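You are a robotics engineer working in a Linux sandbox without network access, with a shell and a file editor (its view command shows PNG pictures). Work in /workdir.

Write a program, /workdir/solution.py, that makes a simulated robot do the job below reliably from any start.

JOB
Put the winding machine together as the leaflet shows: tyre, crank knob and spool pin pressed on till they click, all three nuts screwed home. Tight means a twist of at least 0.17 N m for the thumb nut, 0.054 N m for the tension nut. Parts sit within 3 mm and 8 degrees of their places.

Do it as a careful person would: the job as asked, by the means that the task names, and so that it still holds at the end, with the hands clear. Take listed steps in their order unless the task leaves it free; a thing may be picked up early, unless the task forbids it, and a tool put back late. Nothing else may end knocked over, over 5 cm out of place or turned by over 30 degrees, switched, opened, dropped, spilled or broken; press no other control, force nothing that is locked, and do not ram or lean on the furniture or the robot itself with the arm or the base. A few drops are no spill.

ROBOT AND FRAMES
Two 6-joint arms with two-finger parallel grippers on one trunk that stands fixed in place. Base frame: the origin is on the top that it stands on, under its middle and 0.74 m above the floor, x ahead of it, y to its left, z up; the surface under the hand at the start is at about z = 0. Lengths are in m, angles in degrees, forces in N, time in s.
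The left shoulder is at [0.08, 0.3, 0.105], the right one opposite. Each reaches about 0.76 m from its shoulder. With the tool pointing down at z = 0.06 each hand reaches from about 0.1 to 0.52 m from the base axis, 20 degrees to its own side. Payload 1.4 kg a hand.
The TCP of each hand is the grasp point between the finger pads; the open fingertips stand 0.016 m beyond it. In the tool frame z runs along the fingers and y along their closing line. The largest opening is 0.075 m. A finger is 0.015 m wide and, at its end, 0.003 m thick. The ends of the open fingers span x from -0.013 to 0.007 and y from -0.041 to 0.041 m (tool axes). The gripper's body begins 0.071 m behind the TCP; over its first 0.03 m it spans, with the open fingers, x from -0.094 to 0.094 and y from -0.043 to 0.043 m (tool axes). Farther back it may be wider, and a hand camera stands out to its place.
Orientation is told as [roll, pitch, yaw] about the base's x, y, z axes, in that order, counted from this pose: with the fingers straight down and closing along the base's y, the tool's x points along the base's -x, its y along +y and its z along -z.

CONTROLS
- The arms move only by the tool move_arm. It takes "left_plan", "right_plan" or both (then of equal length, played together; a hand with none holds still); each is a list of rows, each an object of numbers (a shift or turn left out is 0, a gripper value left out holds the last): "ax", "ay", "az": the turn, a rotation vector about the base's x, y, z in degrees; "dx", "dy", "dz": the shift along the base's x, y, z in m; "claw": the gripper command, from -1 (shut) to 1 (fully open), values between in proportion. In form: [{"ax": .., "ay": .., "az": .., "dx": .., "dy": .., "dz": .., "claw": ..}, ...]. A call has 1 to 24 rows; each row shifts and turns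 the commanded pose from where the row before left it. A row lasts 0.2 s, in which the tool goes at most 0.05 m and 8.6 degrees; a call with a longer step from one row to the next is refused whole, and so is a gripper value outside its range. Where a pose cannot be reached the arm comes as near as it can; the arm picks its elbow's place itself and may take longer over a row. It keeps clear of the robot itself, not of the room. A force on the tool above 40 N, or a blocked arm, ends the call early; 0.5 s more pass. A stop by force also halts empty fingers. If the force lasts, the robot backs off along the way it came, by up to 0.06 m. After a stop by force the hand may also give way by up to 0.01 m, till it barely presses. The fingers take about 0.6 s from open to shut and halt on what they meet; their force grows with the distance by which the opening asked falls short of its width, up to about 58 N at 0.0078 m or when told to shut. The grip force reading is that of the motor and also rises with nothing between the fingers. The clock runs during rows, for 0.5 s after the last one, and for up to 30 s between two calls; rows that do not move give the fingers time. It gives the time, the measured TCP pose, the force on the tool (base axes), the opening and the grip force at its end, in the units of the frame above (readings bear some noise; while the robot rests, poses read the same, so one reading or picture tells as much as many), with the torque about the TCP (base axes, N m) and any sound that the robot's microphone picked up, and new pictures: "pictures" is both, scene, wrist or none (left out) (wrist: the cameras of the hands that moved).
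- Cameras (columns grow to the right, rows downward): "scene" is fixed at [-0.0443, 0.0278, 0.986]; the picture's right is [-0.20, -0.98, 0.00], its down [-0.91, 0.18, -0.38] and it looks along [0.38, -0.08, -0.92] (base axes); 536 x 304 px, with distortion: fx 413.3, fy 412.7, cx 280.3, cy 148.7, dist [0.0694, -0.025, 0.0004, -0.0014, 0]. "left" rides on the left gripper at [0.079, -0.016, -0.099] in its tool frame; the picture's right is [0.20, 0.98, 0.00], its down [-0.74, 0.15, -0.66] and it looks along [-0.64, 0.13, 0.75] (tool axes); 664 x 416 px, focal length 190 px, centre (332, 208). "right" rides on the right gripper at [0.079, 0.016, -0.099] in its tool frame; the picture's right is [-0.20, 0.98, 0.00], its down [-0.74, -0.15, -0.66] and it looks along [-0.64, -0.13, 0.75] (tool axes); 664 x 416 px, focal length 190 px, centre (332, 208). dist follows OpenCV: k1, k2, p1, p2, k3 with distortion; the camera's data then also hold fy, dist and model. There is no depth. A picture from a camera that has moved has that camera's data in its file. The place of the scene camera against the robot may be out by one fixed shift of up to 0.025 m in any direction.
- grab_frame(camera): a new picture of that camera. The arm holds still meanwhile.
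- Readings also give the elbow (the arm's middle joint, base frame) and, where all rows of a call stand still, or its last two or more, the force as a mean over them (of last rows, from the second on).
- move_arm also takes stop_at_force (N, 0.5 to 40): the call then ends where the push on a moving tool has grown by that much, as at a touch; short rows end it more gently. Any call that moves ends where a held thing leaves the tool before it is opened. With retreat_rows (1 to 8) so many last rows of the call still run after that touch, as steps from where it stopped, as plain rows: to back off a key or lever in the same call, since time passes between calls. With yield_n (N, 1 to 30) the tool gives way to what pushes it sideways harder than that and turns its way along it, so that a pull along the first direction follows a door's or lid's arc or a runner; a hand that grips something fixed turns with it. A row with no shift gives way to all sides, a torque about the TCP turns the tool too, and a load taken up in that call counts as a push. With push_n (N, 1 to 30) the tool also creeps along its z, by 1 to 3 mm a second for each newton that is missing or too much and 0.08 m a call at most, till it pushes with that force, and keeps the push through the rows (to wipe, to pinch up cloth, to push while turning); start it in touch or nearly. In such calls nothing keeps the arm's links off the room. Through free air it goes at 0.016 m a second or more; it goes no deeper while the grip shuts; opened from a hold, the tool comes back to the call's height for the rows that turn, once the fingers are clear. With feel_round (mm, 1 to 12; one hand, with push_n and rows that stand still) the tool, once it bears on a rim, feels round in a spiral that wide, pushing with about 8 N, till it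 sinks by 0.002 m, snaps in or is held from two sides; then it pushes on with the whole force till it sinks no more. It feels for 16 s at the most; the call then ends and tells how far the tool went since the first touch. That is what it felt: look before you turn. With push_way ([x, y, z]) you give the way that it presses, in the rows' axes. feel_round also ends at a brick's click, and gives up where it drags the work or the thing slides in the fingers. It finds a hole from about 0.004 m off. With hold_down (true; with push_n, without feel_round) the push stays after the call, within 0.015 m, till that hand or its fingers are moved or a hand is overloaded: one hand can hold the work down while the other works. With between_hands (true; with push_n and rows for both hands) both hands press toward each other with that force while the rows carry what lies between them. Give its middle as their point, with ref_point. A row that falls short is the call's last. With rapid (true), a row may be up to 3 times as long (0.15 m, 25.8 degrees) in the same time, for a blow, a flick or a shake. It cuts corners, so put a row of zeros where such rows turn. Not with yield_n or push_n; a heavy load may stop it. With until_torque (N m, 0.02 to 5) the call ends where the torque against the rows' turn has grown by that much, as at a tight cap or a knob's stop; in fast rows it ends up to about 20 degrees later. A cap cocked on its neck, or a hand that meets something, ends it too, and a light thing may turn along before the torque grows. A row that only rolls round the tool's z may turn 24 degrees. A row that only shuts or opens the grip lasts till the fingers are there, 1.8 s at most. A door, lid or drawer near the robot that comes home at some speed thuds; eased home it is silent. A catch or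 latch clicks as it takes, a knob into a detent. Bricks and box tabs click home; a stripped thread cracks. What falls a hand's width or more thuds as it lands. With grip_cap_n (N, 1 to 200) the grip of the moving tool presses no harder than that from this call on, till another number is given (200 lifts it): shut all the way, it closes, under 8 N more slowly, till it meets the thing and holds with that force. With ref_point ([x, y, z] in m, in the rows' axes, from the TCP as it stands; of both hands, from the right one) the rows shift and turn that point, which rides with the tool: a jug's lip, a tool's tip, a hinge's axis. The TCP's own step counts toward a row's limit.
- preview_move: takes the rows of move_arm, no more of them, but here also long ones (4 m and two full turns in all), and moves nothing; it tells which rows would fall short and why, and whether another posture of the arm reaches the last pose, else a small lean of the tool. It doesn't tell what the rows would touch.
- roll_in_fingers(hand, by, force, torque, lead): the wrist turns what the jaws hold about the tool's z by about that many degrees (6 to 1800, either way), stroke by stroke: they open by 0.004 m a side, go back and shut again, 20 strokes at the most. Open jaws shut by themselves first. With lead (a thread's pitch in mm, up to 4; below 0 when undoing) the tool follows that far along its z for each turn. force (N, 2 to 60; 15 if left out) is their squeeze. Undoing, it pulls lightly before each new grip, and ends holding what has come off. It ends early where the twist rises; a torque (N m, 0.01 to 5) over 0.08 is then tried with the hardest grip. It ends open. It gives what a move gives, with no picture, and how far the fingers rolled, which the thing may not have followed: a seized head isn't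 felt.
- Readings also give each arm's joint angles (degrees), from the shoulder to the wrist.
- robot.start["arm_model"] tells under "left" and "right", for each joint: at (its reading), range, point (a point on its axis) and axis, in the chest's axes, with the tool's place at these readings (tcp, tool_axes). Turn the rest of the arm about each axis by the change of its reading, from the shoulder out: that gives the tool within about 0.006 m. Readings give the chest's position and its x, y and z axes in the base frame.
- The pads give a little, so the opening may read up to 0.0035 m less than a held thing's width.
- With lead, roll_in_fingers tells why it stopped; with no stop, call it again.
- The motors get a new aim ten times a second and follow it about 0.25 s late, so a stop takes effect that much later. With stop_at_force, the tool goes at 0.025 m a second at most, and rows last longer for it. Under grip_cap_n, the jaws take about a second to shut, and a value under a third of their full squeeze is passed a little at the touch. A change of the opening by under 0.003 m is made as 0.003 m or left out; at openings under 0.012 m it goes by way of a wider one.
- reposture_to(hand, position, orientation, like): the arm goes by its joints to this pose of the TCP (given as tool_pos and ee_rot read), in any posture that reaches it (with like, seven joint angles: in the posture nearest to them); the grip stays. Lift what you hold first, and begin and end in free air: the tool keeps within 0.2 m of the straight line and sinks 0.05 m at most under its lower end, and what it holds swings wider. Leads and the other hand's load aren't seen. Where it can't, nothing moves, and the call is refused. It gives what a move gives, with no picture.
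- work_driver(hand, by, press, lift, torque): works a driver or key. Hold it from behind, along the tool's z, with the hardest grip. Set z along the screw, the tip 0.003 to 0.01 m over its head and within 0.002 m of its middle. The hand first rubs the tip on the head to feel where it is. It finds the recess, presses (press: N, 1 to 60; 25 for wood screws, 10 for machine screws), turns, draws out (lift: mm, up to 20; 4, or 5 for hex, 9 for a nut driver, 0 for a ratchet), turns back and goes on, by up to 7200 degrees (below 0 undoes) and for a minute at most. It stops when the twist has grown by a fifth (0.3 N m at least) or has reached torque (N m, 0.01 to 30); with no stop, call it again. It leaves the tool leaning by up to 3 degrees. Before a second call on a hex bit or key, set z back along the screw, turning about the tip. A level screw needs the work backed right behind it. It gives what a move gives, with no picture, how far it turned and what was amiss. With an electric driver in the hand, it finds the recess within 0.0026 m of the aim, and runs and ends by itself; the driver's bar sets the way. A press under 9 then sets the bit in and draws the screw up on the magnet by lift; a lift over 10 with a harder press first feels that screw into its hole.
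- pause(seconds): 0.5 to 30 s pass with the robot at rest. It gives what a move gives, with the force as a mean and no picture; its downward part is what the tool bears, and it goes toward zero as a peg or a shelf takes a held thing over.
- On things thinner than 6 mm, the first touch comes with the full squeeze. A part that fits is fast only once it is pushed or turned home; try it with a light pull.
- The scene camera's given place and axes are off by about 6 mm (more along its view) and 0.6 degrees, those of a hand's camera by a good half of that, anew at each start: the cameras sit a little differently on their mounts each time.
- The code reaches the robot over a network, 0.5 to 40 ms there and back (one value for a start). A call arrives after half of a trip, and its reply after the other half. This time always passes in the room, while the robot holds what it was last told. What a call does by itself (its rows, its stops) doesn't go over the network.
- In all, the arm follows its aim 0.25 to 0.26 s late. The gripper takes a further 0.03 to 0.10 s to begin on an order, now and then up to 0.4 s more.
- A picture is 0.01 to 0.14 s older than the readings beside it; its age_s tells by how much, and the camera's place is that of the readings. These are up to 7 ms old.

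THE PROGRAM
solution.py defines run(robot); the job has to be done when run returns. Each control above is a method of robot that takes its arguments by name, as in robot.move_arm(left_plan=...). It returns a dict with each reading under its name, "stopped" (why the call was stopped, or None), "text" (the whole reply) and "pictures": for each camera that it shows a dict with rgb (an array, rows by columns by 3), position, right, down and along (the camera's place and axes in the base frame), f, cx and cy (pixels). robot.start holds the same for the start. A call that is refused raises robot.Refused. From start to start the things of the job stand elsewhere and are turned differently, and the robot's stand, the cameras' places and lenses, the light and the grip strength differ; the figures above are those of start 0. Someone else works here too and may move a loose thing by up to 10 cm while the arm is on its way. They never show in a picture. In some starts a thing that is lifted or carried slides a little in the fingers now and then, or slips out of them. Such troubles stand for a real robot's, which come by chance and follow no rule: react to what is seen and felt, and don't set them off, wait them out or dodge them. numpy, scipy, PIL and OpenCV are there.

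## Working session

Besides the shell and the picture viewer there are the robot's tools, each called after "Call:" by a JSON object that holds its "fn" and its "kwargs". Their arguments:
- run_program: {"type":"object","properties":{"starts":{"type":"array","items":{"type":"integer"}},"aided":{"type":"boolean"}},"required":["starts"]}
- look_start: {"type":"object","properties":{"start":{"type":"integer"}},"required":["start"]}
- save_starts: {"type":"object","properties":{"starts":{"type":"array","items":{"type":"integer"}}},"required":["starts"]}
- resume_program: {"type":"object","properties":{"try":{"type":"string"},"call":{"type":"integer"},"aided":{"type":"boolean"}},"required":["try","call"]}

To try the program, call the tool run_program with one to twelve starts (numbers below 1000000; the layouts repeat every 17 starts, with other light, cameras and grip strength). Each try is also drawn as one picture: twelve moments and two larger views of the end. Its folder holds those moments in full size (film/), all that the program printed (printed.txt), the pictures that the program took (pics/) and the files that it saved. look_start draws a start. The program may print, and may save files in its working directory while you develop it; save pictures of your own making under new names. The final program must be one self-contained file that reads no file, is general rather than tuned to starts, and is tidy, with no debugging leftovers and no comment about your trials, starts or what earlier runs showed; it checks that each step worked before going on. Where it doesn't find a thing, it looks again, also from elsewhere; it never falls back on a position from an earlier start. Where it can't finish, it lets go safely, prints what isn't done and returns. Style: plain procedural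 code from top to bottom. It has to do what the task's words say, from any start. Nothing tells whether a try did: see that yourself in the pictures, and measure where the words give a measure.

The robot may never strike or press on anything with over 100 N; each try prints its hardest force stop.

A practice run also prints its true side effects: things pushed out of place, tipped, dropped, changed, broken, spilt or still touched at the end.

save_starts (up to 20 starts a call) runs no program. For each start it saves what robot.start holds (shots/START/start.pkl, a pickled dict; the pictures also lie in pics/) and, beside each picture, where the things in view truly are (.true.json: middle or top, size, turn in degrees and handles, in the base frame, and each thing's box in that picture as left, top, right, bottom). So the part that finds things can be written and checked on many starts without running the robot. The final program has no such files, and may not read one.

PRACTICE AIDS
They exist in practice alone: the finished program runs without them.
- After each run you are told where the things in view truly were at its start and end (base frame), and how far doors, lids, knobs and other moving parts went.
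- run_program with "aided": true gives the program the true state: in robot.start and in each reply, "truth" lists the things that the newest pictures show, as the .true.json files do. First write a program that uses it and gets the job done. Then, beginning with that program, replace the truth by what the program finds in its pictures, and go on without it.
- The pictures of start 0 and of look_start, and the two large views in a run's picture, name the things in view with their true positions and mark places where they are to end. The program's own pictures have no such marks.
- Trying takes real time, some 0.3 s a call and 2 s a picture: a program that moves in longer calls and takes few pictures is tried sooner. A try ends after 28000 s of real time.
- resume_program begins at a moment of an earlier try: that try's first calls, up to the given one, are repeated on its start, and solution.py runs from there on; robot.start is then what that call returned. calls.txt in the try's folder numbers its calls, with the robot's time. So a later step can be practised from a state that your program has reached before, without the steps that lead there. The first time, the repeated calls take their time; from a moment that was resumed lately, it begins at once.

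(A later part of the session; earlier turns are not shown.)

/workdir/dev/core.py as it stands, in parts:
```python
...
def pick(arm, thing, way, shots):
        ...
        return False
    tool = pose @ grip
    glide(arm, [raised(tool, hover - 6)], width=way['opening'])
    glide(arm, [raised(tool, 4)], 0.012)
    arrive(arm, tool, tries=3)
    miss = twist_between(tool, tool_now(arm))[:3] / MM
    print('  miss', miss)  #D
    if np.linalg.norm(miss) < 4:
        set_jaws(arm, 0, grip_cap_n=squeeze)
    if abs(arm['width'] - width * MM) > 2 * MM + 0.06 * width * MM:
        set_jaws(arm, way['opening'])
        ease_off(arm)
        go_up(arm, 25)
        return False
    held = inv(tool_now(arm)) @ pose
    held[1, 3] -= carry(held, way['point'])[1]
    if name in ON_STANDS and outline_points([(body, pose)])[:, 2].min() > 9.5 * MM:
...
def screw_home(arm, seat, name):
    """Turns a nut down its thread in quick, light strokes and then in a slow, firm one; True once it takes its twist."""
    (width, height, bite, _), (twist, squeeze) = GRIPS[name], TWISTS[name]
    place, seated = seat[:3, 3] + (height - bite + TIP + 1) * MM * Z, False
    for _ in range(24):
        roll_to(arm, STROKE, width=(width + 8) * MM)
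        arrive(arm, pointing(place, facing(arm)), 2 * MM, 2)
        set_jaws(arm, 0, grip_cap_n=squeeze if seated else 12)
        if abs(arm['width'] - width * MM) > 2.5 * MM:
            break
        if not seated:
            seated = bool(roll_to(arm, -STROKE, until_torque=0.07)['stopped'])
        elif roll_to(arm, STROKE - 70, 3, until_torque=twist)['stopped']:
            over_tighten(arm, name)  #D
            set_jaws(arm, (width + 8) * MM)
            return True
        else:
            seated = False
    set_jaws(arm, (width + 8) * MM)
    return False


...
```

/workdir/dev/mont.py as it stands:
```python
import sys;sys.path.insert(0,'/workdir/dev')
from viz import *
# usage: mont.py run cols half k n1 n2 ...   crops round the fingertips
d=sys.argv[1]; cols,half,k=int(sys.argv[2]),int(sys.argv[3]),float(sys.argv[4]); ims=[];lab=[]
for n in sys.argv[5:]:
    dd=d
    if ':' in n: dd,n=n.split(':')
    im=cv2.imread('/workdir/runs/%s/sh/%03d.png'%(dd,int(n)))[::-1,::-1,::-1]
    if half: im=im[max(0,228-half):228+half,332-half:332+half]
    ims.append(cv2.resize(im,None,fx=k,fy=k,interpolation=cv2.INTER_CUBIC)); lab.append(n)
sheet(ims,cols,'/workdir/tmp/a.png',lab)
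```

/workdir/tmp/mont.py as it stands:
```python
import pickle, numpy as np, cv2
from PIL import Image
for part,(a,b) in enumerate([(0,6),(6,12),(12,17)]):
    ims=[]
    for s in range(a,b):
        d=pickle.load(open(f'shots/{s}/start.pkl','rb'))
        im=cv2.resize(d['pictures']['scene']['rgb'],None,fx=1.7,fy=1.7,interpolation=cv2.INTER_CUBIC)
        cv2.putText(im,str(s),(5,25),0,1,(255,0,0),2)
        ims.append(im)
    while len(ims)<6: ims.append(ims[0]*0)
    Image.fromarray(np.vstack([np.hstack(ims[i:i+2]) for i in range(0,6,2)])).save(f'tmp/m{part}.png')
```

```bash
cd /workdir; sed -n '/===== crank/,$p' runs/023_start7/log.txt | grep -v "base found\|roll tip" | cut -c1-210 | sed 's/until_torque/ut/; s/grip_cap_n/cap/; s/.push_way.: \[[^]]*\]//' > tmp/x.txt; grep -n "TRY\|SEEN" tmp/x.txt | head; sed -n '/TRY crank/,/===== knob/p' tmp/x.txt;  sed -n '/crank merit/,/SEEN knob/p' tmp/x.txt | tail -n 40; grep -B12 "  crank merit" tmp/x.txt | head -30
```

```text
33:TRY crank (0, 0) start [-0.1  0.4 -0.8  0.  -0.1  0.1]
43:SEEN crank merit 0.61 [ 0.  -0.4 -0.8] true [ 39. -21.] y2 t0 z[50, 69]
121:TRY knob (0, 0) start [-1.  -0.   1.1 -0.2  0.1 -0. ]
155:SEEN knob merit 0.04 [-0.8 -0.8  8. ] true [59. -2.] y109 t83 z[35, 59]
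158:SEEN knob merit 0.11 [-0.4 -0.8 13.6] true [213. 195.] y65 t89 z[0, 17]
161:SEEN knob merit 0.01 [-0.8 -0.8 -2.8] true [221. 210.] y-119 t89 z[-3, 20]
TRY crank (0, 0) start [-0.1  0.4 -0.8  0.  -0.1  0.1]
  #93 t112.0 r  n11 d[0. 0. 0.] {'push_n': 5, }-> p[231.5  11.   69.2] F[1 2 5] T[-0.02, 0.02, -0.01] w18.0 g35  
  pushed to -1.7 (want < 3.0 of 10.4) [-0.3  0.6 -1.7  0.6 -0.2  0. ]
  #94 t112.8 r  n1 d[0.  0.  3.8] -> p[231.4  10.7  69.3] F[1 1 4] T[0.03, -0.05, 0.0] w18.0 g35  
  #95 t113.5 r  n1 d[ 0. -0.  3.] -> p[231.1  10.7  69.6] F[-1 -1 -1] T[0.01, -0.02, 0.0] w18.0 g34  
  #96 t115.1 r  n5 d[ 0.1  0.5 -0.4] -> p[231.4  11.4  69.1] F[2 3 2] T[-0.01, -0.02, 0.07] w18.0 g34  
  #97 t115.8 r  n1 d[0. 0. 2.] -> p[231.5  11.   69.4] F[ 1  2 -1] T[-0.02, 0.0, -0.05] w18.0 g35  
  #98 t116.8 r  n1 d[0. 0. 0.] c26 -> p[231.1  11.4  69.1] F[0 1 0] T[0.0, 0.02, 0.02] w26.1 g0  
  #99 t117.7 r  n2 d[ 0.2  0.  22. ] -> p[229.8  11.1  87.3] F[ 3  3 -1] T[0.07, -0.03, 0.02] w26.1 g0  
  shot 21 r
SEEN crank merit 0.61 [ 0.  -0.4 -0.8] true [ 39. -21.] y2 t0 z[50, 69]
===== knob sim 118 real 174 cpu 6 rss 158
  #156 t192.9 l  n1 d[-0.6 -2.   0.6] -> p[202.6   5.9 104.4] F[ 1 -3  0] T[0.07, 0.01, -0.01] w15.4 g51  
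  #157 t193.7 l  n1 d[-0.3  1.   2.7] -> p[201.8   6.5 105.8] F[ 0 -1 -1] T[0.03, -0.06, -0.02] w15.4 g50  
  #158 t194.4 l  n1 d[0.4 0.6 1.7] -> p[202.3   6.7 109.1] F[ 0 -1  0] T[0.0, -0.04, 0.0] w15.4 g51  
  #159 t195.2 l  n1 d[ 0.1  0.4 -1.7] -> p[201.3   7.2 108.6] F[ 2 -1  1] T[0.01, -0.06, 0.01] w15.4 g51  
  #160 t195.9 l  n1 d[ 1.2  0.1 -1.1] -> p[201.7   7.4 108.6] F[0 0 0] T[-0.01, 0.01, -0.02] w15.4 g50  
TRY knob (0, 0) start [-1.  -0.   1.1 -0.2  0.1 -0. ]
  #161 t198.5 l  n10 d[0. 0. 0.] {'push_n': 5, }-> p[201.4   6.9  91.7] F[ 1 -3  7] T[0.03, -0.08, -0.01] w15.4 g50  
  #162 t201.4 l  n12 d[0. 0. 0.] {'push_n': 22, }-> p[200.1   8.2  88.8] F[-1  0 20] T[0.12, -0.26, 0.04] w15.4 g50  
  PRESS 22 -5.8171606462008025 0
  #163 t218.2 l  n12 d[0. 0. 0.] {'push_n': 28, , 'feel_round': 3}-> p[200.8   9.   89.4] F[-4  2 10] T[-0.01, -0.23, 0.06] w15.4 g
  PRESS 28 -5.431226374483379 0
  pushed to -5.4 (want < 4.0 of 10.0) [-1.8  1.9 -5.5 -2.1 -0.9 -0.6]
  #164 t218.9 l  n1 d[0.1 0.1 8.1] -> p[200.9   8.9  89.9] F[-2  2  8] T[0.01, -0.15, 0.04] w15.4 g50  
  #165 t219.7 l  n1 d[0.1 0.1 6.1] -> p[201.2   8.8  90.7] F[-2  3  2] T[0.05, -0.04, 0.02] w15.4 g51  
  #166 t220.4 l  n1 d[0. 0. 2.] -> p[201.4   8.8  90.9] F[-2  3  2] T[-0.02, -0.05, 0.03] w15.4 g50  
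  #167 t221.8 l  n1 d[0. 0. 0.] c23 -> p[201.    8.5  91.1] F[0 0 1] T[0.05, 0.0, 0.02] w23.5 g0  
  #168 t222.9 l  n3 d[ 1.9 -2.4 26.8] -> p[204.3   9.1 111. ] F[-2  3 -2] T[-0.03, -0.03, 0.03] w23.5 g0  
  #169 t223.7 l  n1 d[-0.7 -2.7  6.8] -> p[205.    6.2 113.7] F[ 1 -2  0] T[0.02, 0.01, 0.01] w23.5 g0  
  #170 t224.4 l  n1 d[-1.6 -0.2  4.4] -> p[203.3   5.6 120.7] F[ 2 -2  0] T[-0.04, 0.03, -0.01] w23.5 g0  
  #171 t226.2 l  n1 d[0. 0. 0.] c0 {'cap': 10}-> p[204.5   6.  121.1] F[-2  3 -4] T[-0.03, 0.01, 0.01] w0.0 g0  
  #172 t226.9 l  n1 d[-1.3  0.1 -2.5] -> p[204.    6.2 120.7] F[1 0 3] T[0.1, 0.03, 0.06] w0.0 g0  
  #173 t227.7 l  n1 d[-0.9 -0.  -2.2] -> p[201.8   6.4 119.2] F[1 0 0] T[0.01, -0.01, -0.03] w0.0 g0  
  #174 t228.4 l  n1 d[ 0.8 -0.2 -1.2] -> p[202.3   6.8 117.2] F[ 1 -1  1] T[0.07, 0.03, 0.03] w0.0 g0  
  #175 t231.0 l  n10 d[0. 0. 0.] {'push_n': 5, }-> p[199.1   6.8 101.1] F[ 1 -2  4] T[0.05, -0.01, -0.05] w0.0 g0  
  PRESS 5 -7.333947417109933 0
  #176 t233.5 l  n10 d[0. 0. 0.] {'push_n': 22, }-> p[196.2   7.9  51.5] F[ 0 -3  9] T[-0.11, -0.06, -0.01] w0.0 g0  
  PRESS 22 -56.4838495626533 0
  #177 t236.1 l  n10 d[0. 0. 0.] {'push_n': 30, }-> p[181.7  19.1  37.8] F[-2  1 25] T[-0.31, -0.25, -0.05] w0.0 g0  
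  PRESS 30 -70.49856018241644 0
  #178 t237.2 l  n3 d[ 0.2  0.2 20.2] -> p[182.1  18.9  38.3] F[-4  5 14] T[-0.19, -0.04, 0.01] w0.0 g0  
  #179 t238.2 l  n2 d[ 0.1  0.1 11. ] -> p[184.   17.7  39.6] F[-6  6  7] T[-0.12, -0.04, -0.04] w0.0 g0  
  #180 t238.9 l  n1 d[0.1 0.1 5.4] -> p[189.   14.7  41.6] F[-4  3  7] T[-0.05, 0.03, 0.05] w0.0 g0  
  #181 t239.8 l  n1 d[0.1 0.1 5.5] -> p[190.5  13.6  42.2] F[-6  7  2] T[-0.08, -0.03, 0.01] w0.0 g0  
  #182 t240.6 l  n1 d[0.1 0.1 8. ] -> p[192.2  11.7  44.9] F[-3  2 -1] T[0.01, 0.1, 0.06] w0.0 g0  
  #183 t241.3 l  n1 d[-1.5  2.3  5.3] -> p[195.1  10.8  46.4] F[-1  1 -1] T[-0.04, 0.08, 0.02] w0.0 g0  
  #184 t246.8 l  n1 d[0. 0. 0.] c35 -> p[193.1   9.8  47.4] F[-2  0  0] T[0.07, 0.2, -0.2] w15.9 g0  
  #185 t247.8 l  n2 d[ 0.2  0.2 22. ] -> p[193.   10.6  52.6] F[ -1   3 -12] T[0.15, 0.21, -0.07] w15.9 g0  
  #186 t248.8 l  n2 d[ 0.3 -0.6 16.9] -> p[196.1   7.8  62. ] F[ -2   3 -16] T[0.08, 0.18, -0.16] w15.9 g0  
  shot 35 l
SEEN knob merit 0.04 [-0.8 -0.8  8. ] true [59. -2.] y109 t83 z[35, 59]
  #147 t185.0 l  n1 d[-1.6 -2.7 -8.4] c31 -> p[269.3 185.6  54.9] F[-4  3 -1] T[-0.05, 0.01, 0.0] w30.7 g0  
  #148 t185.9 l  n2 d[  1.   -0.4 -13.7] -> p[271.  184.9  41. ] F[-3  2  0] T[0.0, 0.01, -0.05] w30.7 g0  
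  #149 t186.7 l  n1 d[-0.7  0.5 -3.9] -> p[270.  185.7  37. ] F[-3  4 -2] T[-0.06, 0.02, -0.06] w30.7 g0  
  miss [-0.4  0.1 -0.2]
  #150 t187.8 l  n1 d[0. 0. 0.] c0 {'cap': 50}-> p[270.1 186.4  36.8] F[-1  1  0] T[-0.02, -0.07, -0.08] w15.4 g50  
  #151 t188.8 l  n2 d[ 0.2  0.2 22. ] -> p[269.8 185.9  55.8] F[ 0  0 -1] T[-0.02, 0.01, -0.02] w15.4 g50  
  shot 33 l
  HELD merit 0.49 found 0.63 [ 0.  -0.2 29. ] axis [-1.8 -0.3]
  #153 t191.2 l  n8 d[ -67.2 -178.    57.5] -> p[204.    6.9 115.6] F[-2  3 -2] T[-0.02, -0.07, 0.07] w15.4 g50  
  #154 t192.0 l  n1 d[ -2.2   0.7 -10. ] -> p[203.2   9.  106. ] F[-3  6 -3] T[-0.03, -0.07, 0.09] w15.4 g50  
  shot 34 l
  HELD merit 0.55 found 0.69 [ 0.4 -0.3 29.1] axis [-2.9 -0.4]
  crank merit 0.53 found 0.64 yaw 1.6 [ 53.5 -20.8  69. ] true [ 38. -20.] y4 t6 z[48, 72]
```

```bash
cd /workdir; ls runs/023_start7/ runs/023_start7/film | head -40; python dev/mont.py 023_start7 3 150 1.6 21 34 35; cp tmp/a.png tmp/b.png; ls tmp/*.png | head -40
```

```text
runs/023_start7/:
calls.txt
cell.pkl
film
film.png
log.txt
pics
printed.txt
sh
solution.py

runs/023_start7/film:
00_0s.png
01_23s.png
02_39s.png
03_64s.png
04_90s.png
05_112s.png
06_139s.png
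07_178s.png
08_231s.png
09_304s.png
10_360s.png
11_446s.png
tmp/a.png
tmp/b.png
tmp/leaf_bot.png
tmp/leaf_mid.png
tmp/leaf_top.png
tmp/m0.png
tmp/m1.png
tmp/m2.png
```

View /workdir/tmp/b.png

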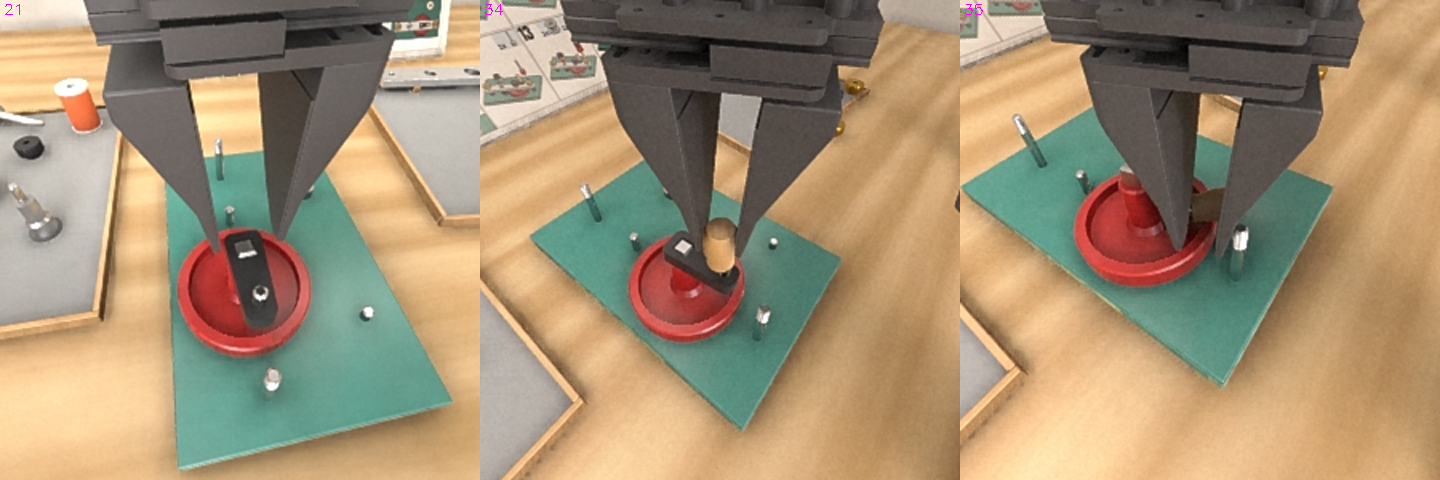

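View /workdir/tmp/leaf_bot.png

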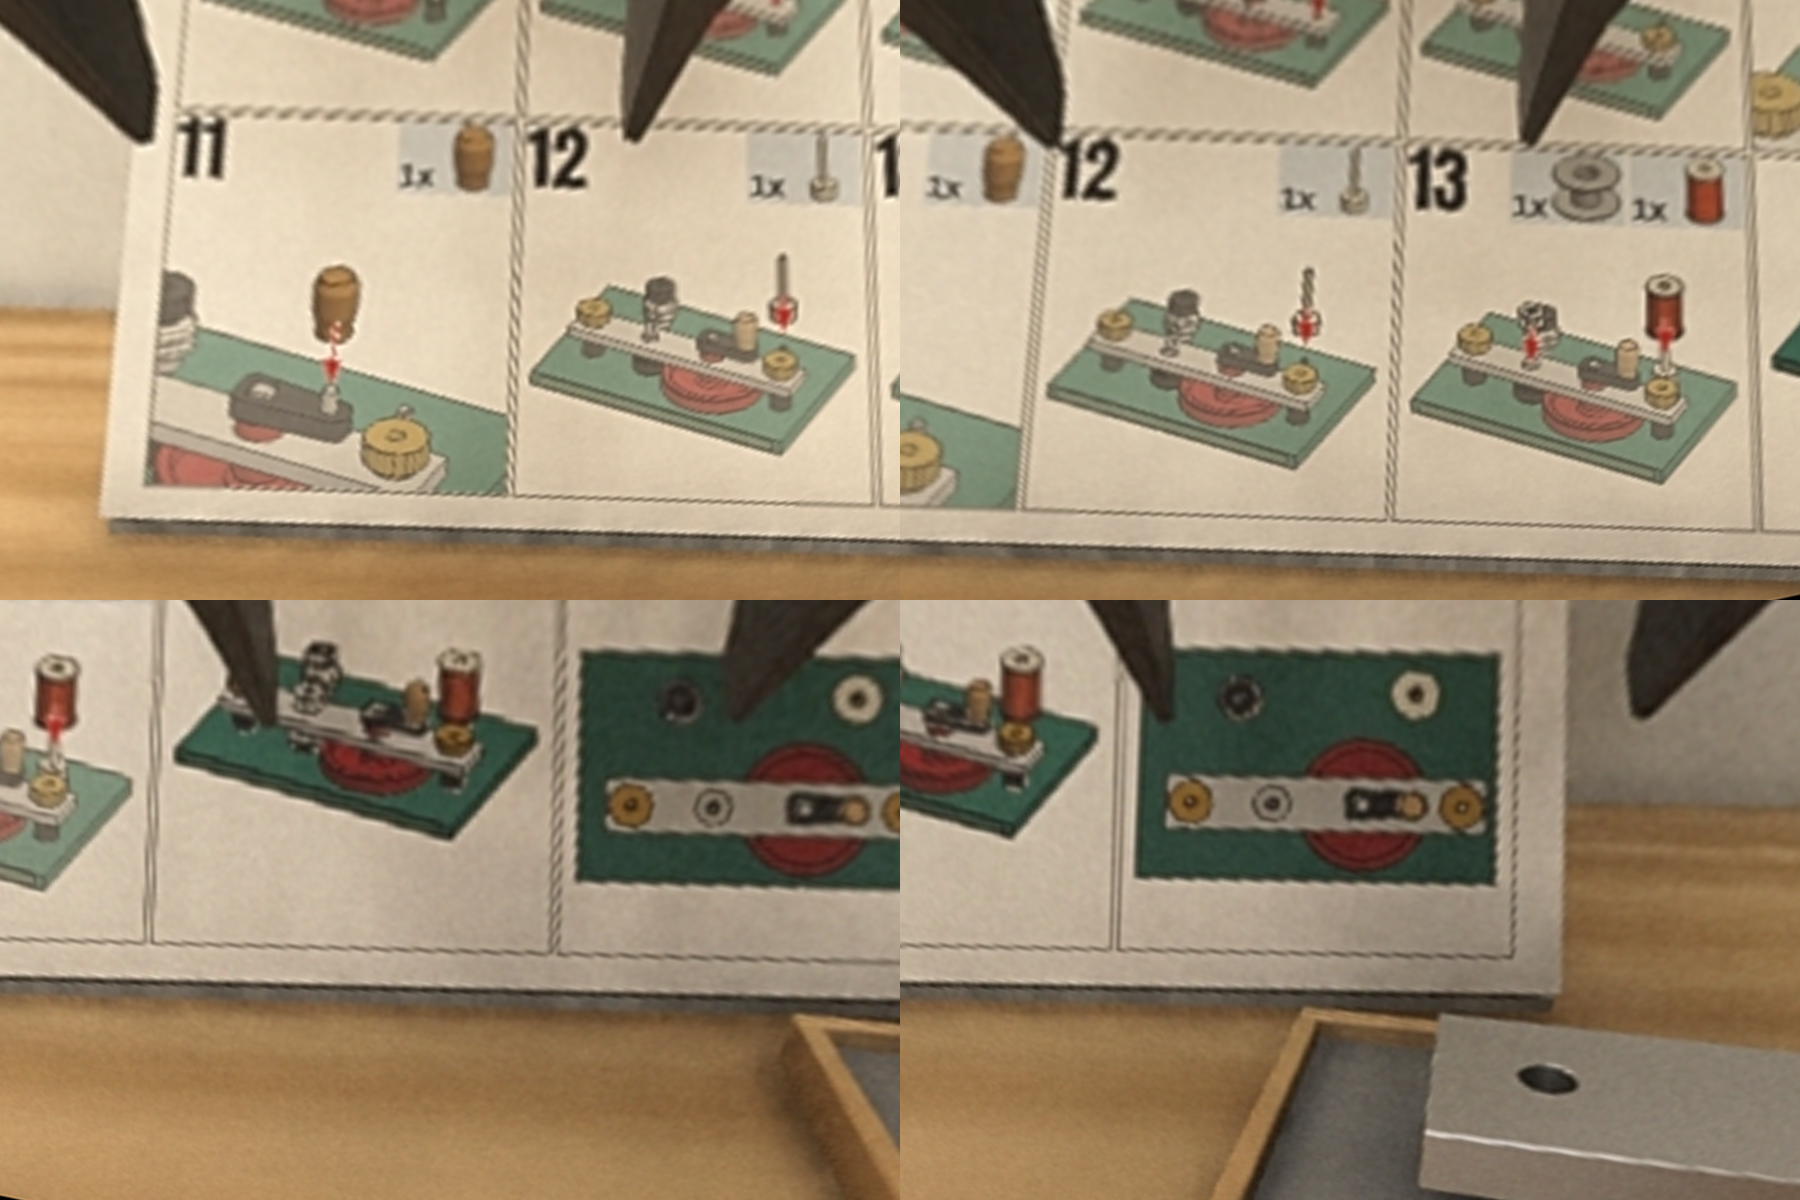

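```bash
cd /workdir; grep -n "#163" runs/023_start7/log.txt | cut -c150-900; grep -v "^  #\|^  shot\|roll tip\|base found\|^learn" runs/023_start4/log.txt | cut -c1-220 | head -n 60
```

```text
-> p[200.8   9.   89.4] F[-4  2 10] T[-0.01, -0.23, 0.06] w15.4 g50  the left tool went since the first touch: [0.0002, 0.0004, -0.0001]
READY sim 0 real 0 cpu 0 rss 106
DRAG (-71.9, -22) [-165.  -60.    0.] [-165.4  -58.7    0.     0.     0.    -1. ] spare -153.85603051702634 -8.00240231536148 23.22953389947566
SLID [ 18.  -24.4   0.    0.    0.   18.2] -8.856911467536532
SETTLED sim 24 real 37 cpu 4 rss 143
===== wheel sim 24 real 37 cpu 4 rss 143
LOOK wheel [(0.57, array([ 352.3, -102.3,   28. ]), 0), (0.56, array([ 352.3, -102.3,   27.9]), 0)] true [ 351. -102.   29.] t0
PICK wheel merit 0.47 [0.3 0.6 0. ] {'cost': 0.0, 'direct': 1.0, 'lean': 0.0, 'opening': 31.7, 'room': 4.5, 'rise': -0.8} yaw 30
  miss [-0.3 -0.1 -1. ]
  HELD merit 0.50 found 0.61 [ 0.1  0.2 31.7] axis [ 0.4 -0.2]
  HELD merit 0.54 found 0.59 [ 0.2  0.1 32. ] axis [-0.  0.]
TRY wheel (0, 0) start [ 0.5 -0.4  0.4  0.1 -0.2  0.1]
  pushed to -0.5 (want < 3.0 of 15.6) [ 0.4  0.5 -0.5  0.5 -0.3  0.1]
SEEN wheel merit 0.55 [0.4 0.4 0. ] true [ 26. -22.] y109 t0 z[14, 60]
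===== crank sim 55 real 79 cpu 5 rss 156
SQUARE 21 0.6491618879970296 0.14772094799787958 true [ 26. -22.] y109 t0 z[14, 60]
LOOK crank [(0.41, array([ 239. , -237.9,   13.7]), 0), (0.37, array([ 237.8, -236.9,   15. ]), 0)] true [ 237. -238.   16.] t0
PICK crank merit 0.48 [ 0.  -0.5  0.5] {'cost': 2.4, 'direct': 0.0, 'lean': 0.0, 'opening': 20.0, 'room': 3.8, 'rise': -1.7} yaw 19
  miss [0.6 0.1 0.2]
  HELD merit 0.65 found 0.73 [  6.8 -27.   28.3] axis [0.2 0.3]
REST (array([ 348. , -128.5,    5.8]), np.float64(8.537736462515939e-07), array([ 0.,  0., -1.]))
LOOK crank [(0.61, array([ 341.7, -118.5,   13.8]), 0)] true [ 340. -119.   16.] t0
PICK crank merit 0.56 [-0.4  0.3 -0.7] {'cost': 0.3, 'direct': 1.0, 'lean': 0.0, 'opening': 33.2, 'room': 4.5, 'rise': -1.7} yaw -57
  miss [ 0.4 -0.1 -0.5]
  HELD merit 0.54 found 0.60 [ 0.1 -0.2 16.3] axis [ 0.4 -0. ]
  HELD merit 0.48 found 0.56 [ 0.3 -0.1 16.1] axis [ 0.6 -0.1]
TRY crank (0, 0) start [-0.9  0.5 -0.3 -0.1  0.1 -0. ]
  pushed to 7.1 (want < 3.0 of 10.4) [-1.5 -1.1  7.1  0.6 -0.3 -0. ]
  HELD merit 0.50 found 0.57 [ 0.3 -0.1 16.1] axis [ 0.8 -0.3]
TRY crank (0, 0) start [-0.5 -0.4 -0.9 -0.2  0.1  0.3]
  pushed to -1.7 (want < 3.0 of 10.4) [ 0.6  0.5 -1.7  0.5 -0.3  0.1]
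SEEN crank merit 0.54 [-0.4 -0.4 -0.4] true [ 39. -21.] y5 t4 z[48, 70]
===== knob sim 126 real 189 cpu 7 rss 158
LOOK knob [(0.3, array([308.5, 323.3,  17.3]), 83), (0.28, array([308.8, 323.6,  17. ]), 79)] true [309. 324.  14.] t89
PICK knob merit 0.32 [ 0.2 -0.2 -0.1] {'cost': 2.2, 'direct': 0.0, 'lean': 50.0, 'opening': 30.6, 'room': 4.5, 'rise': 3.0} yaw 28
  miss [ 1.1  0.1 -1.2]
  HELD merit 0.48 found 0.62 [15.8 -0.3 21.4] axis [-44.7  -0. ]
REST (array([298.7, 350.6,   6.1]), np.float64(4.000000000000042), array([-0.7, -0. , -0.7]))
LOOK knob [(0.39, array([300.4, 351.9,  23. ]), 0), (0.38, array([300.7, 352. ,  21.8]), 0)] true [301. 352.  20.] t0
PICK knob merit 0.34 [ 0.9 -0.2 -0.3] {'cost': 0.0, 'direct': 1.0, 'lean': 0.0, 'opening': 30.6, 'room': 4.5, 'rise': 3.5} yaw 7
  miss [-1.3  0.  -1.5]
  HELD merit 0.53 found 0.69 [-0.8 -0.4 28. ] axis [-1.1 -0.8]
  HELD merit 0.36 found 0.48 [-0.7 -0.5 27.8] axis [-1.6 -0.7]
  crank merit 0.51 found 0.60 yaw 2.9 [ 54.4 -20.9  68.3] true [ 39. -21.] y5 t4 z[48, 70]
TRY knob (0, 0) start [-0.3  0.1 -0.3  0.2  0.1 -0.1]
  PRESS 22 -3.606125678715544 0
  PRESS 28 -3.0874049811795006 0
  pushed to -3.1 (want < 4.0 of 10.0) [-2.1  1.  -3.1 -1.3 -1.2 -0.1]
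  PRESS 5 -7.058030019034518 0
  PRESS 22 -57.78799720589622 0
  PRESS 30 -61.17450198113783 0
SEEN knob merit 0.09 [ 0.4  0.8 12.8] true [ 78. -11.] y-33 t86 z[25, 48]
SEEN knob merit 0.08 [-0.4  0.8  3.2] true [69. -7.] y7 t85 z[13, 39]
SEEN knob merit 0.21 [0.8 0.8 3.6] true [69. -7.] y7 t85 z[13, 39]
  PRESS 5 -19.189599567914723 0
  PRESS 22 -66.84648373647104 0
  PRESS 30 -71.27128476114717 0
SEEN knob merit 0.25 [ 0.8  0.  14. ] true [70. -7.] y9 t90 z[20, 44]
  PRESS 5 -19.34546722628049 0
  PRESS 22 -49.194976759466144 0
  PRESS 30 -54.78274476417468 0
```

```bash
cd /workdir; for s in 1 14; do echo "######## $s"; grep -v "^  #\|^  shot\|roll tip\|base found\|^learn" runs/023_start$s/log.txt | cut -c1-200 | head -n 62; done; echo; echo "#### 16";  grep -v "^  #\|^  shot\|roll tip\|base found\|^learn" runs/023_start16/log.txt | sed '/===== bar/,$d' | cut -c1-200
```

```text
######## 1
TRAY (array([ 335.9, -255.9,   -0. ]), np.float64(11.808886609390814), array([120., 115.]))
STOCK wheel 0.6 [ 331. -202.   28.] 0
STOCK spacer 0.83 [ 238. -270.   17.] 0
STOCK spacer 0.73 [ 317. -297.   17.] 0
STOCK bar 0.86 [ 419. -237.   15.] 0
STOCK thumb nut 0.76 [ 369. -275.   11.] 0
STOCK thumb nut 0.47 [ 470. -249.    7.] 14
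STOCK crank 0.62 [ 246. -226.   16.] 0
TRAY (array([356. , 260.1,  -0. ]), np.float64(-2.31953982350083), array([120., 100.]))
STOCK spindle 0.34 [128. 257.  24.] 0
STOCK tyre 0.8 [345. 214.  13.] 0
STOCK disc 0.57 [356. 260.  16.] 0
STOCK disc 0.56 [358. 322.  17.] 0
STOCK tension nut 0.73 [452. 249.  14.] 0
STOCK knob 0.48 [317. 295.  16.] 85
STOCK spool pin 0.33 [536. 122.  14.] 75
STOCK bobbin 0.66 [254. 316.  13.] 0
STOCK spool 0.63 [404. 330.  29.] 0
READY sim 112 real 184 cpu 32 rss 242
DRAG (-25.5, -22) [-75. -15.   0.] [-74.8 -15.6   0.    0.    0.    1. ] spare -32.66005810005074 24.546918238934843 31.804052123851026
SLID [ 13.6 -16.8   0.    0.    0.   12.3] 2.7539000536118685
DRAG (26.1, -22) [-30.  15.   0.] [-28.7  16.    0.    0.    0.    2.7] spare 3.125297855986864 24.014047427978635 28.104695756700853
SLID [ 2.1 -3.5  0.   0.   0.   7.3] 19.539870966930607
SETTLED sim 172 real 271 cpu 35 rss 242
===== spindle sim 172 real 271 cpu 35 rss 242
LOOK spindle [(0.29, array([127.8, 260.6,  26. ]), 0), (0.27, array([126.5, 260.4,  24.3]), 0)] true [131. 259.  23.] t0
SEEK spindle None [(0.33, array([130., 258.,  23.])), (0.12, array([414., 337.,  28.])), (0.11, array([470., 189.,  29.])), (0.1, array([284., -42.,  35.]))] true [131. 259.  23.] t0
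LOOK spindle [(0.32, array([132.7, 261.6,  23.8]), 0), (0.32, array([132.7, 261.6,  23.9]), 0)] true [131. 259.  23.] t0
SEEK spindle None [(0.24, array([ 234., -228.,   29.])), (0.17, array([538.,  92.,  23.])), (0.16, array([536.,  74.,  22.])), (0.11, array([ 428., -258.,   30.]))] true [131. 259.  23.] t0
LOOK spindle [(0.16, array([ 234.2, -226.2,   28.5]), 0), (0.15, array([ 231.4, -226.5,   28.4]), 0)] true [131. 259.  23.] t0
LOOK spindle [(0.12, array([546.1,  88. ,  25.3]), 0)] true [131. 259.  23.] t0
SEEK spindle (25, 50, 75, 90, 105, 140, 180) [(0.29, array([128., 259.,  24.])), (0.22, array([537., -47.,  24.])), (0.22, array([486., 185.,   9.])), (0.2, array([536.,  25.,  23.]))] true [131. 259.
LOOK spindle [(0.36, array([132.4, 260.5,  24.3]), 0), (0.35, array([132.4, 260.6,  24. ]), 0)] true [131. 259.  23.] t0
PICK spindle merit 0.43 [-0.3 -1.   0.1] {'cost': 1.7, 'direct': 0.0, 'lean': -5.0, 'opening': 25.9, 'room': 4.5, 'rise': 1.4} yaw 15
  miss [ 2.2 -0.5 28.8]
NOT PICKED spindle False
LOOK spindle [(0.26, array([132.3, 260.4,  24.6]), 0), (0.26, array([132.4, 260.5,  24.3]), 0)] true [131. 259.  23.] t0
SEEK spindle (25, 50, 75, 90, 105, 140, 180) [(0.26, array([533., -51.,  11.])), (0.26, array([ 55., 372.,  16.])), (0.23, array([128., 258.,  24.])), (0.22, array([523., 128.,  22.]))] true [131. 259
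LOOK spindle [(0.18, array([530.7, -49.5,  12.6]), 90)] true [131. 259.  23.] t0
LOOK spindle [(0.09, array([ 45.2, 378.2,  18.8]), 76), (0.07, array([ 71.8, 389.5,  22.9]), 0)] true [131. 259.  23.] t0
LOOK spindle [(0.25, array([134. , 259. ,  25.6]), 0), (0.24, array([133.9, 260.4,  23.9]), 0)] true [131. 259.  23.] t0
SEEK spindle (25, 50, 75, 90, 105, 140, 180) [(0.33, array([520.,  97.,  17.])), (0.3, array([526., 110.,  11.])), (0.27, array([  60., -371.,   19.])), (0.27, array([ 234., -242.,   21.]))] true [131
LOOK spindle [(0.18, array([530.5,  86. ,  14.6]), 74)] true [131. 259.  23.] t0
LOOK spindle [(0.22, array([  69.5, -379.1,   16.3]), 78), (0.19, array([  77.7, -395.9,   17.6]), 142)] true [131. 259.  23.] t0
LOOK spindle [(0.23, array([ 229.8, -227.8,   18.7]), 91), (0.21, array([ 236.3, -245. ,   18.8]), 78)] true [131. 259.  23.] t0
SEEK spindle (25, 50, 75, 90, 105, 140, 180) [(0.3, array([ 55., 366.,  20.])), (0.23, array([537., -50.,  23.])), (0.22, array([535.,  24.,  22.])), (0.21, array([521., 135.,  23.]))] true [131. 259.
LOOK spindle [(0.09, array([ 73.4, 388.3,  23.3]), 0), (0.08, array([ 51.7, 354. ,  20.1]), 75)] true [131. 259.  23.] t0
LOOK spindle [(0.17, array([524.3, -45.9,  19.9]), 53)] true [131. 259.  23.] t0
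LOOK spindle [(0.08, array([536.1,  16.6,  22.1]), 49)] true [131. 259.  23.] t0
FAILED [('spindle', (-25.5, -22), 13.6, 29.2, 4)]
END sim 584 real 804 cpu 137 rss 258
######## 14
TRAY (array([ 276.6, -336.2,   -0. ]), np.float64(3.294627781998446), array([120., 115.]))
STOCK wheel 0.69 [ 279. -281.   28.] 0
STOCK spacer 0.8 [ 320. -410.   16.] 0
STOCK spacer 0.47 [ 174. -432.   16.] 0
STOCK bar 0.99 [ 362. -331.   16.] 0
STOCK thumb nut 0.79 [ 244. -379.   12.] 0
STOCK thumb nut 0.78 [ 294. -366.   12.] 0
STOCK crank 0.76 [ 203. -324.   16.] 0
TRAY (array([287.7, 151.9,  -0. ]), np.float64(0.5752890064780798), array([120., 100.]))
STOCK spindle 0.42 [206. 162.  30.] 0
STOCK tyre 0.6 [ 75. 154.   4.] 0
STOCK disc 0.48 [288. 152.  16.] 0
STOCK disc 0.44 [287. 214.  16.] 0
STOCK tension nut 0.8 [334.  90.  12.] 0
STOCK knob 0.25 [125. 118.  12.] 70
STOCK spool pin 0.58 [191.  83.  18.] 92
STOCK bobbin 0.61 [293. 112.  13.] 0
STOCK spool 0.63 [364. 214.  29.] 0
READY sim 125 real 211 cpu 33 rss 244
DRAG (82, -22) [-60.  30.   0.] [-53.7  36.5   0.    0.    0.   -6.1] spare -85.50262305221456 -32.174328806582 14.499748749614072
SLID [ 5.6  1.9  0.   0.   0.  -2.1] -32.84892424427493
SETTLED sim 162 real 242 cpu 36 rss 244
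===== spindle sim 162 real 242 cpu 36 rss 244
LOOK spindle [(0.55, array([205.2, 162.1,  29.6]), 0), (0.54, array([205.2, 162.1,  29.5]), 0)] true [204. 162.  29.] t0
PICK spindle merit 0.52 [-0.3  0.5 -0.2] {'cost': 0.0, 'direct': 1.0, 'lean': 0.0, 'opening': 25.9, 'room': 4.5, 'rise': 0.7} yaw -45
  miss [ 0.4  0.1 -1.3]
  HELD merit 0.62 found 0.71 [-1.2 -0.2 33.5] axis [ 0.  -0.2]
  HELD merit 0.47 found 0.62 [-1.1 -0.1 33.7] axis [-0.3 -0.5]
TRY spindle (0, 0) start [ 0.2 -0.3 -0.1 -0.1 -0.  -0. ]
  pushed to -1.3 (want < 4.0 of 15.6) [ 0.3 -0.1 -1.3 -0.8 -0.2 -0. ]
SEEN spindle merit 0.50 [ 0.4 -0.4  0.4] true [-25. -22.] y35 t0 z[14, 60]
===== tyre sim 193 real 269 cpu 36 rss 244
LOOK tyre [(0.73, array([ 75. , 154.9,   4.4]), 0)] true [ 74. 154.   5.] t0
PICK tyre merit 0.56 [ 0.3 -0.7  0.1] {'cost': 0.0, 'direct': 1.0, 'lean': 0.0, 'opening': 39.7, 'room': 4.5, 'rise': 0.7} yaw -90
  miss [-1.4  1.8 43.9]
NOT PICKED tyre False
LOOK tyre [(0.54, array([ 75.5, 154.6,   4.1]), 0)] true [ 74. 154.   5.] t0
PICK tyre merit 0.58 [-0.5 -0.6  0. ] {'cost': 0.0, 'direct': 1.0, 'lean': 0.0, 'opening': 39.7, 'room': 4.5, 'rise': 0.4} yaw -75
  miss [-2.1 -4.7  3.1]
NOT PICKED tyre False
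LOOK tyre [(0.41, array([ 75. , 154.4,   3.7]), 0)] true [ 74. 154.   5.] t0
PICK tyre merit 0.59 [ 0.8 -0.5  0.2] {'cost': 0.0, 'direct': 1.0, 'lean': 0.0, 'opening': 39.7, 'room': 4.5, 'rise': -0.0} yaw -90
  miss [ 0.7  2.5 44.5]
NOT PICKED tyre False
LOOK tyre [(0.3, array([ 75.6, 154.9,   3.4]), 0)] true [ 74. 154.   5.] t0
PICK tyre merit 0.59 [-0.3 -1.1  0.7] {'cost': 0.0, 'direct': 1.0, 'lean': 0.0, 'opening': 39.7, 'room': 4.5, 'rise': -0.3} yaw -75
  miss [-1.4 -4.1  4.1]
NOT PICKED tyre False
LOOK tyre [(0.23, array([ 75. , 154.7,   3.4]), 0)] true [ 74. 154.   5.] t0
SEEK tyre None [(0.18, array([ 74., 154.,   4.])), (0.05, array([314., 212.,   9.])), (0.05, array([240.,  70.,  10.])), (0.03, array([319., 107.,   8.]))] true [ 74. 154.   5.] t0
LOOK tyre [(0.23, array([ 75.9, 154.6,   3.7]), 0)] true [ 74. 154.   5.] t0
SEEK tyre None [(0.1, array([ 368., -358.,   10.])), (0.02, array([ 364., -302.,    9.]))] true [ 74. 154.   5.] t0
SEEK tyre (25, 50, 75, 90, 105, 140, 180) [(0.19, array([ 75., 155.,   4.])), (0.19, array([ 75., 154.,   4.])), (0.15, array([ 68., 215.,  13.])), (0.09, array([ 76., 213.,   3.]))] true [ 74. 154.  
LOOK tyre [(0.23, array([ 75.2, 154.7,   4. ]), 0)] true [ 74. 154.   5.] t0
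PICK tyre merit 0.60 [-0.2 -0.8  0.5] {'cost': 0.0, 'direct': 1.0, 'lean': 0.0, 'opening': 39.7, 'room': 4.5, 'rise': 0.3} yaw -81
  miss [-2.8 -7.2 22.4]
NOT PICKED tyre False
LOOK tyre [(0.17, array([ 74.9, 154.8,   3.9]), 0)] true [ 74. 154.   5.] t0
SEEK tyre (25, 50, 75, 90, 105, 140, 180) [(0.14, array([ 75., 155.,   5.])), (0.14, array([ 75., 155.,   5.])), (0.1, array([176., 110.,  18.])), (0.1, array([357.,  96.,  20.]))] true [ 74. 154.   5
SEEK tyre (25, 50, 75, 90, 105, 140, 180) [(0.45, array([  52., -388.,   13.])), (0.29, array([ 188., -324.,    9.])), (0.28, array([ 380., -310.,   23.])), (0.27, array([ 382., -340.,   23.]))] true 
LOOK tyre [(0.33, array([  54. , -399.5,   10.7]), 70), (0.18, array([  78.4, -390.1,    3.6]), 0)] true [ 74. 154.   5.] t0
LOOK tyre [] true [ 74. 154.   5.] t0

#### 16
READY sim 0 real 0 cpu 0 rss 107
DRAG (-25.5, -22) [-60.  75.   0.] [-53.6  66.5   0.    0.    0.  -18.1] spare -51.03834630631815 25.92035596437603 33.95212495184227
SLID [  8.3 -10.3   0.    0.    0.   -5.7] 12.91455868667002
DRAG (-71.9, -22) [-15.  15.   0.] [-15.4   9.8   0.    0.    0.   -4. ] spare 12.834148555026015 29.38108890704061 30.7573144865155
SLID [-3.2 -1.3  0.   0.   0.   4.9] 27.342011991109473
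SETTLED sim 49 real 62 cpu 3 rss 143
===== spacer sim 49 real 62 cpu 3 rss 143
LOOK spacer [(0.51, array([ 209.6, -352.1,    7.3]), 0), (0.5, array([ 209.9, -351.8,    6.3]), 0)] true [ 209. -354.   10.] t0 [ 463. -382.   10.] t0
PICK spacer merit 0.18 [ 1.4  0.2 -0.5] {'cost': 1.5, 'direct': 1.0, 'lean': 0.0, 'opening': 29.3, 'room': 3.9, 'rise': -2.2} yaw 0
  miss [ 0.5 -0.6  0.4]
  HELD merit 0.46 found 0.62 [-1.5  0.6 28.1] axis [2.1 0.3]
  HELD merit 0.51 found 0.66 [-1.5  0.5 28.2] axis [1.7 0.5]
TRY spacer (0, 0) start [ 0.1  0.2 -1.1 -0.1  0.1  0.3]
  pushed to -1.4 (want < 5.0 of 39.4) [ 1.   2.  -1.4  0.3 -0.1  0.3]
SEEN spacer merit 0.43 [-0.8  0.4 -2.4] true [-73. -23.] y24 t0 z[14, 34] [ 356. -328.] y9 t0 z[0, 20]
===== spacer sim 83 real 119 cpu 4 rss 157
LOOK spacer [(0.52, array([ 464.4, -378.9,    8.2]), 0), (0.52, array([ 464.5, -378.9,    8. ]), 0)] true [160.  49.  24.] t0 [ 463. -382.   10.] t0
PICK spacer merit 0.36 [-0.4 -0.7  0.2] {'cost': 0.2, 'direct': 1.0, 'lean': 0.0, 'opening': 29.3, 'room': 4.5, 'rise': -1.3} yaw -60
  miss [-0.6 -0.2  0.1]
  HELD merit 0.44 found 0.61 [-2.3  0.5 24.3] axis [ 0.4 -0.1]
  HELD merit 0.47 found 0.64 [-2.6  0.5 24.8] axis [ 0.5 -0.1]
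TRY spacer (0, 0) start [-0.3 -0.4 -0.3 -0.1  0.2  0.2]
  pushed to 38.8 (want < 5.0 of 39.4) [-0.   0.8 38.7  0.8 -0.6  0.2]
  HELD merit 0.47 found 0.64 [-2.7  0.4 25. ] axis [ 0. -0.]
TRY spacer (0, 0) start [-0.1  0.5  0.1 -0.1  0.   0.1]
  pushed to 38.9 (want < 5.0 of 39.4) [-0.7  1.5 38.9  0.4 -0.3  0.2]
  HELD merit 0.46 found 0.62 [-2.8  0.4 25.1] axis [ 0.2 -0. ]
TRY spacer (1.2, 0) start [ 0.7  1.7  2.5  0.4 -0.4  0. ]
  pushed to 38.6 (want < 5.0 of 39.4) [ 1.4  1.3 38.5  1.1 -0.9 -0.1]
  HELD merit 0.49 found 0.66 [-2.9  0.3 25.3] axis [ 0.1 -0.1]
TRY spacer (-1.2, 0) start [ 0.7 -0.4  0.3 -0.   0.  -0.1]
  pushed to 38.5 (want < 5.0 of 39.4) [ 0.5 -0.2 38.5  0.4 -0.3 -0.1]
  HELD merit 0.48 found 0.63 [-3.   0.3 25.4] axis [-0.2 -0.1]
TRY spacer (0, 1.2) start [-0.  -0.1 -1.2 -0.   0.1  0. ]
  pushed to 38.1 (want < 5.0 of 39.4) [-0.5  0.4 38.   1.2 -0.9  0. ]
  HELD merit 0.50 found 0.66 [-3.1  0.3 25.6] axis [-0.2 -0.1]
TRY spacer (0, -1.2) start [-0.   0.3 -0.3 -0.1  0.1 -0. ]
  pushed to 38.6 (want < 5.0 of 39.4) [-0.6 -0.1 38.5  0.2 -0.2  0. ]
  HELD merit 0.50 found 0.65 [-3.2  0.2 25.7] axis [-0.1 -0. ]
TRY spacer (2.5, 0) start [ 0.3  0.6 -0.3 -0.1 -0.   0.1]
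  pushed to 39.9 (want < 5.0 of 39.4) [ 0.7  0.8 39.9  0.3 -0.4  0. ]
  HELD merit 0.48 found 0.65 [-3.3  0.2 25.7] axis [ 0.1 -0.1]
TRY spacer (-2.5, 0) start [ 0.2 -0.3 -0.4 -0.1  0.1  0.1]
  pushed to 38.3 (want < 5.0 of 39.4) [ 0.   0.2 38.2  0.7 -0.6  0.1]
REST (array([242.5, -74.7,  -0.5]), np.float64(0.0), array([ 0., -0., -1.]))
LOOK spacer [(0.6, array([240.8, -76.3,   8.4]), 0)] true [160.  49.  24.] t0 [237. -77.  10.] t0
PICK spacer merit 0.40 [0.5 1.8 0.5] {'cost': 0.0, 'direct': 1.0, 'lean': 0.0, 'opening': 29.3, 'room': 4.5, 'rise': -1.1} yaw 46
  miss [-0.4 -0.6 -0.8]
  HELD merit 0.54 found 0.69 [-1.3  0.2 23.9] axis [0.4 0.1]
  HELD merit 0.52 found 0.68 [-1.3  0.2 24. ] axis [0.1 0.1]
TRY spacer (0, 0) start [ 0.3 -0.3 -0.9 -0.2  0.2  0.1]
  pushed to 38.1 (want < 5.0 of 39.4) [ 0.1 -0.6 38.1  0.4 -0.4  0.1]
  HELD merit 0.49 found 0.65 [-1.3  0.3 24. ] axis [0.4 0.2]
TRY spacer (0, 0) start [-0.2  0.4 -0.8 -0.2  0.1 -0.1]
  pushed to 38.7 (want < 5.0 of 39.4) [ 0.6  1.1 38.7  0.4 -0.3 -0.2]
  HELD merit 0.51 found 0.66 [-1.3  0.3 23.9] axis [0.4 0.1]
TRY spacer (1.2, 0) start [-0.8 -0.4 -0.7 -0.1  0.1 -0. ]
  pushed to 39.1 (want < 5.0 of 39.4) [-0.2 -0.1 39.   0.9 -0.7  0.3]
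  HELD merit 0.53 found 0.69 [-1.3  0.3 23.9] axis [0.5 0.1]
TRY spacer (-1.2, 0) start [ 0.3  0.1 -0.5 -0.2  0.1  0.1]
  pushed to 39.0 (want < 5.0 of 39.4) [ 0.4  0.1 39.   0.1 -0.2  0.1]
  HELD merit 0.51 found 0.66 [-1.3  0.3 23.9] axis [0.4 0. ]
TRY spacer (0, 1.2) start [ 0.4  0.5 -0.5 -0.1  0.  -0.2]
  pushed to 39.7 (want < 5.0 of 39.4) [ 0.4  0.9 39.7  0.5 -0.5 -0.1]
  HELD merit 0.51 found 0.67 [-1.3  0.3 23.9] axis [ 0.6 -0.1]
TRY spacer (0, -1.2) start [-0.2  0.6  0.1 -0.1  0.   0.1]
  pushed to 39.0 (want < 5.0 of 39.4) [-0.2  0.9 39.   0.6 -0.6  0.1]
  HELD merit 0.50 found 0.65 [-1.3  0.3 23.8] axis [ 0.6 -0.2]
TRY spacer (2.5, 0) start [ 1.5  0.4  0.6  0.1 -0.1 -0.1]
  pushed to 38.3 (want < 5.0 of 39.4) [ 1.3  0.8 38.3  0.7 -0.5 -0. ]
  HELD merit 0.52 found 0.68 [-1.3  0.3 23.9] axis [ 0.4 -0.2]
TRY spacer (-2.5, 0) start [-0.3  0.5 -1.8 -0.2  0.   0. ]
  pushed to 38.9 (want < 5.0 of 39.4) [-0.5  0.2 38.9  0.8 -0.7 -0. ]
REST (array([242.5, -74.7,  -0.5]), np.float64(0.0), array([ 0., -0., -1.]))
LOOK spacer [(0.63, array([240.9, -76.5,   8.6]), 0)] true [160.  49.  24.] t0 [237. -78.  10.] t0
PICK spacer merit 0.38 [0.5 1.2 0.6] {'cost': 0.0, 'direct': 1.0, 'lean': 0.0, 'opening': 29.3, 'room': 4.5, 'rise': -0.9} yaw 55
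  miss [-0.6 -0.4 -0.5]
  HELD merit 0.50 found 0.66 [-2.1  0.3 22.4] axis [ 1.2 -0. ]
  HELD merit 0.50 found 0.65 [-2.   0.3 22.3] axis [ 1.1 -0.2]
TRY spacer (0, 0) start [-1.1 -1.7  1.9 -0.1  0.2  0. ]
  pushed to 0.0 (want < 5.0 of 39.4) [ 1.7 -0.8  0.   0.3 -0.5 -0. ]
SEEN spacer merit 0.39 [ 0.   0.4 -1.6] true [-73. -23.] y24 t0 z[14, 34] [ 82. -22.] y121 t0 z[14, 34]
```

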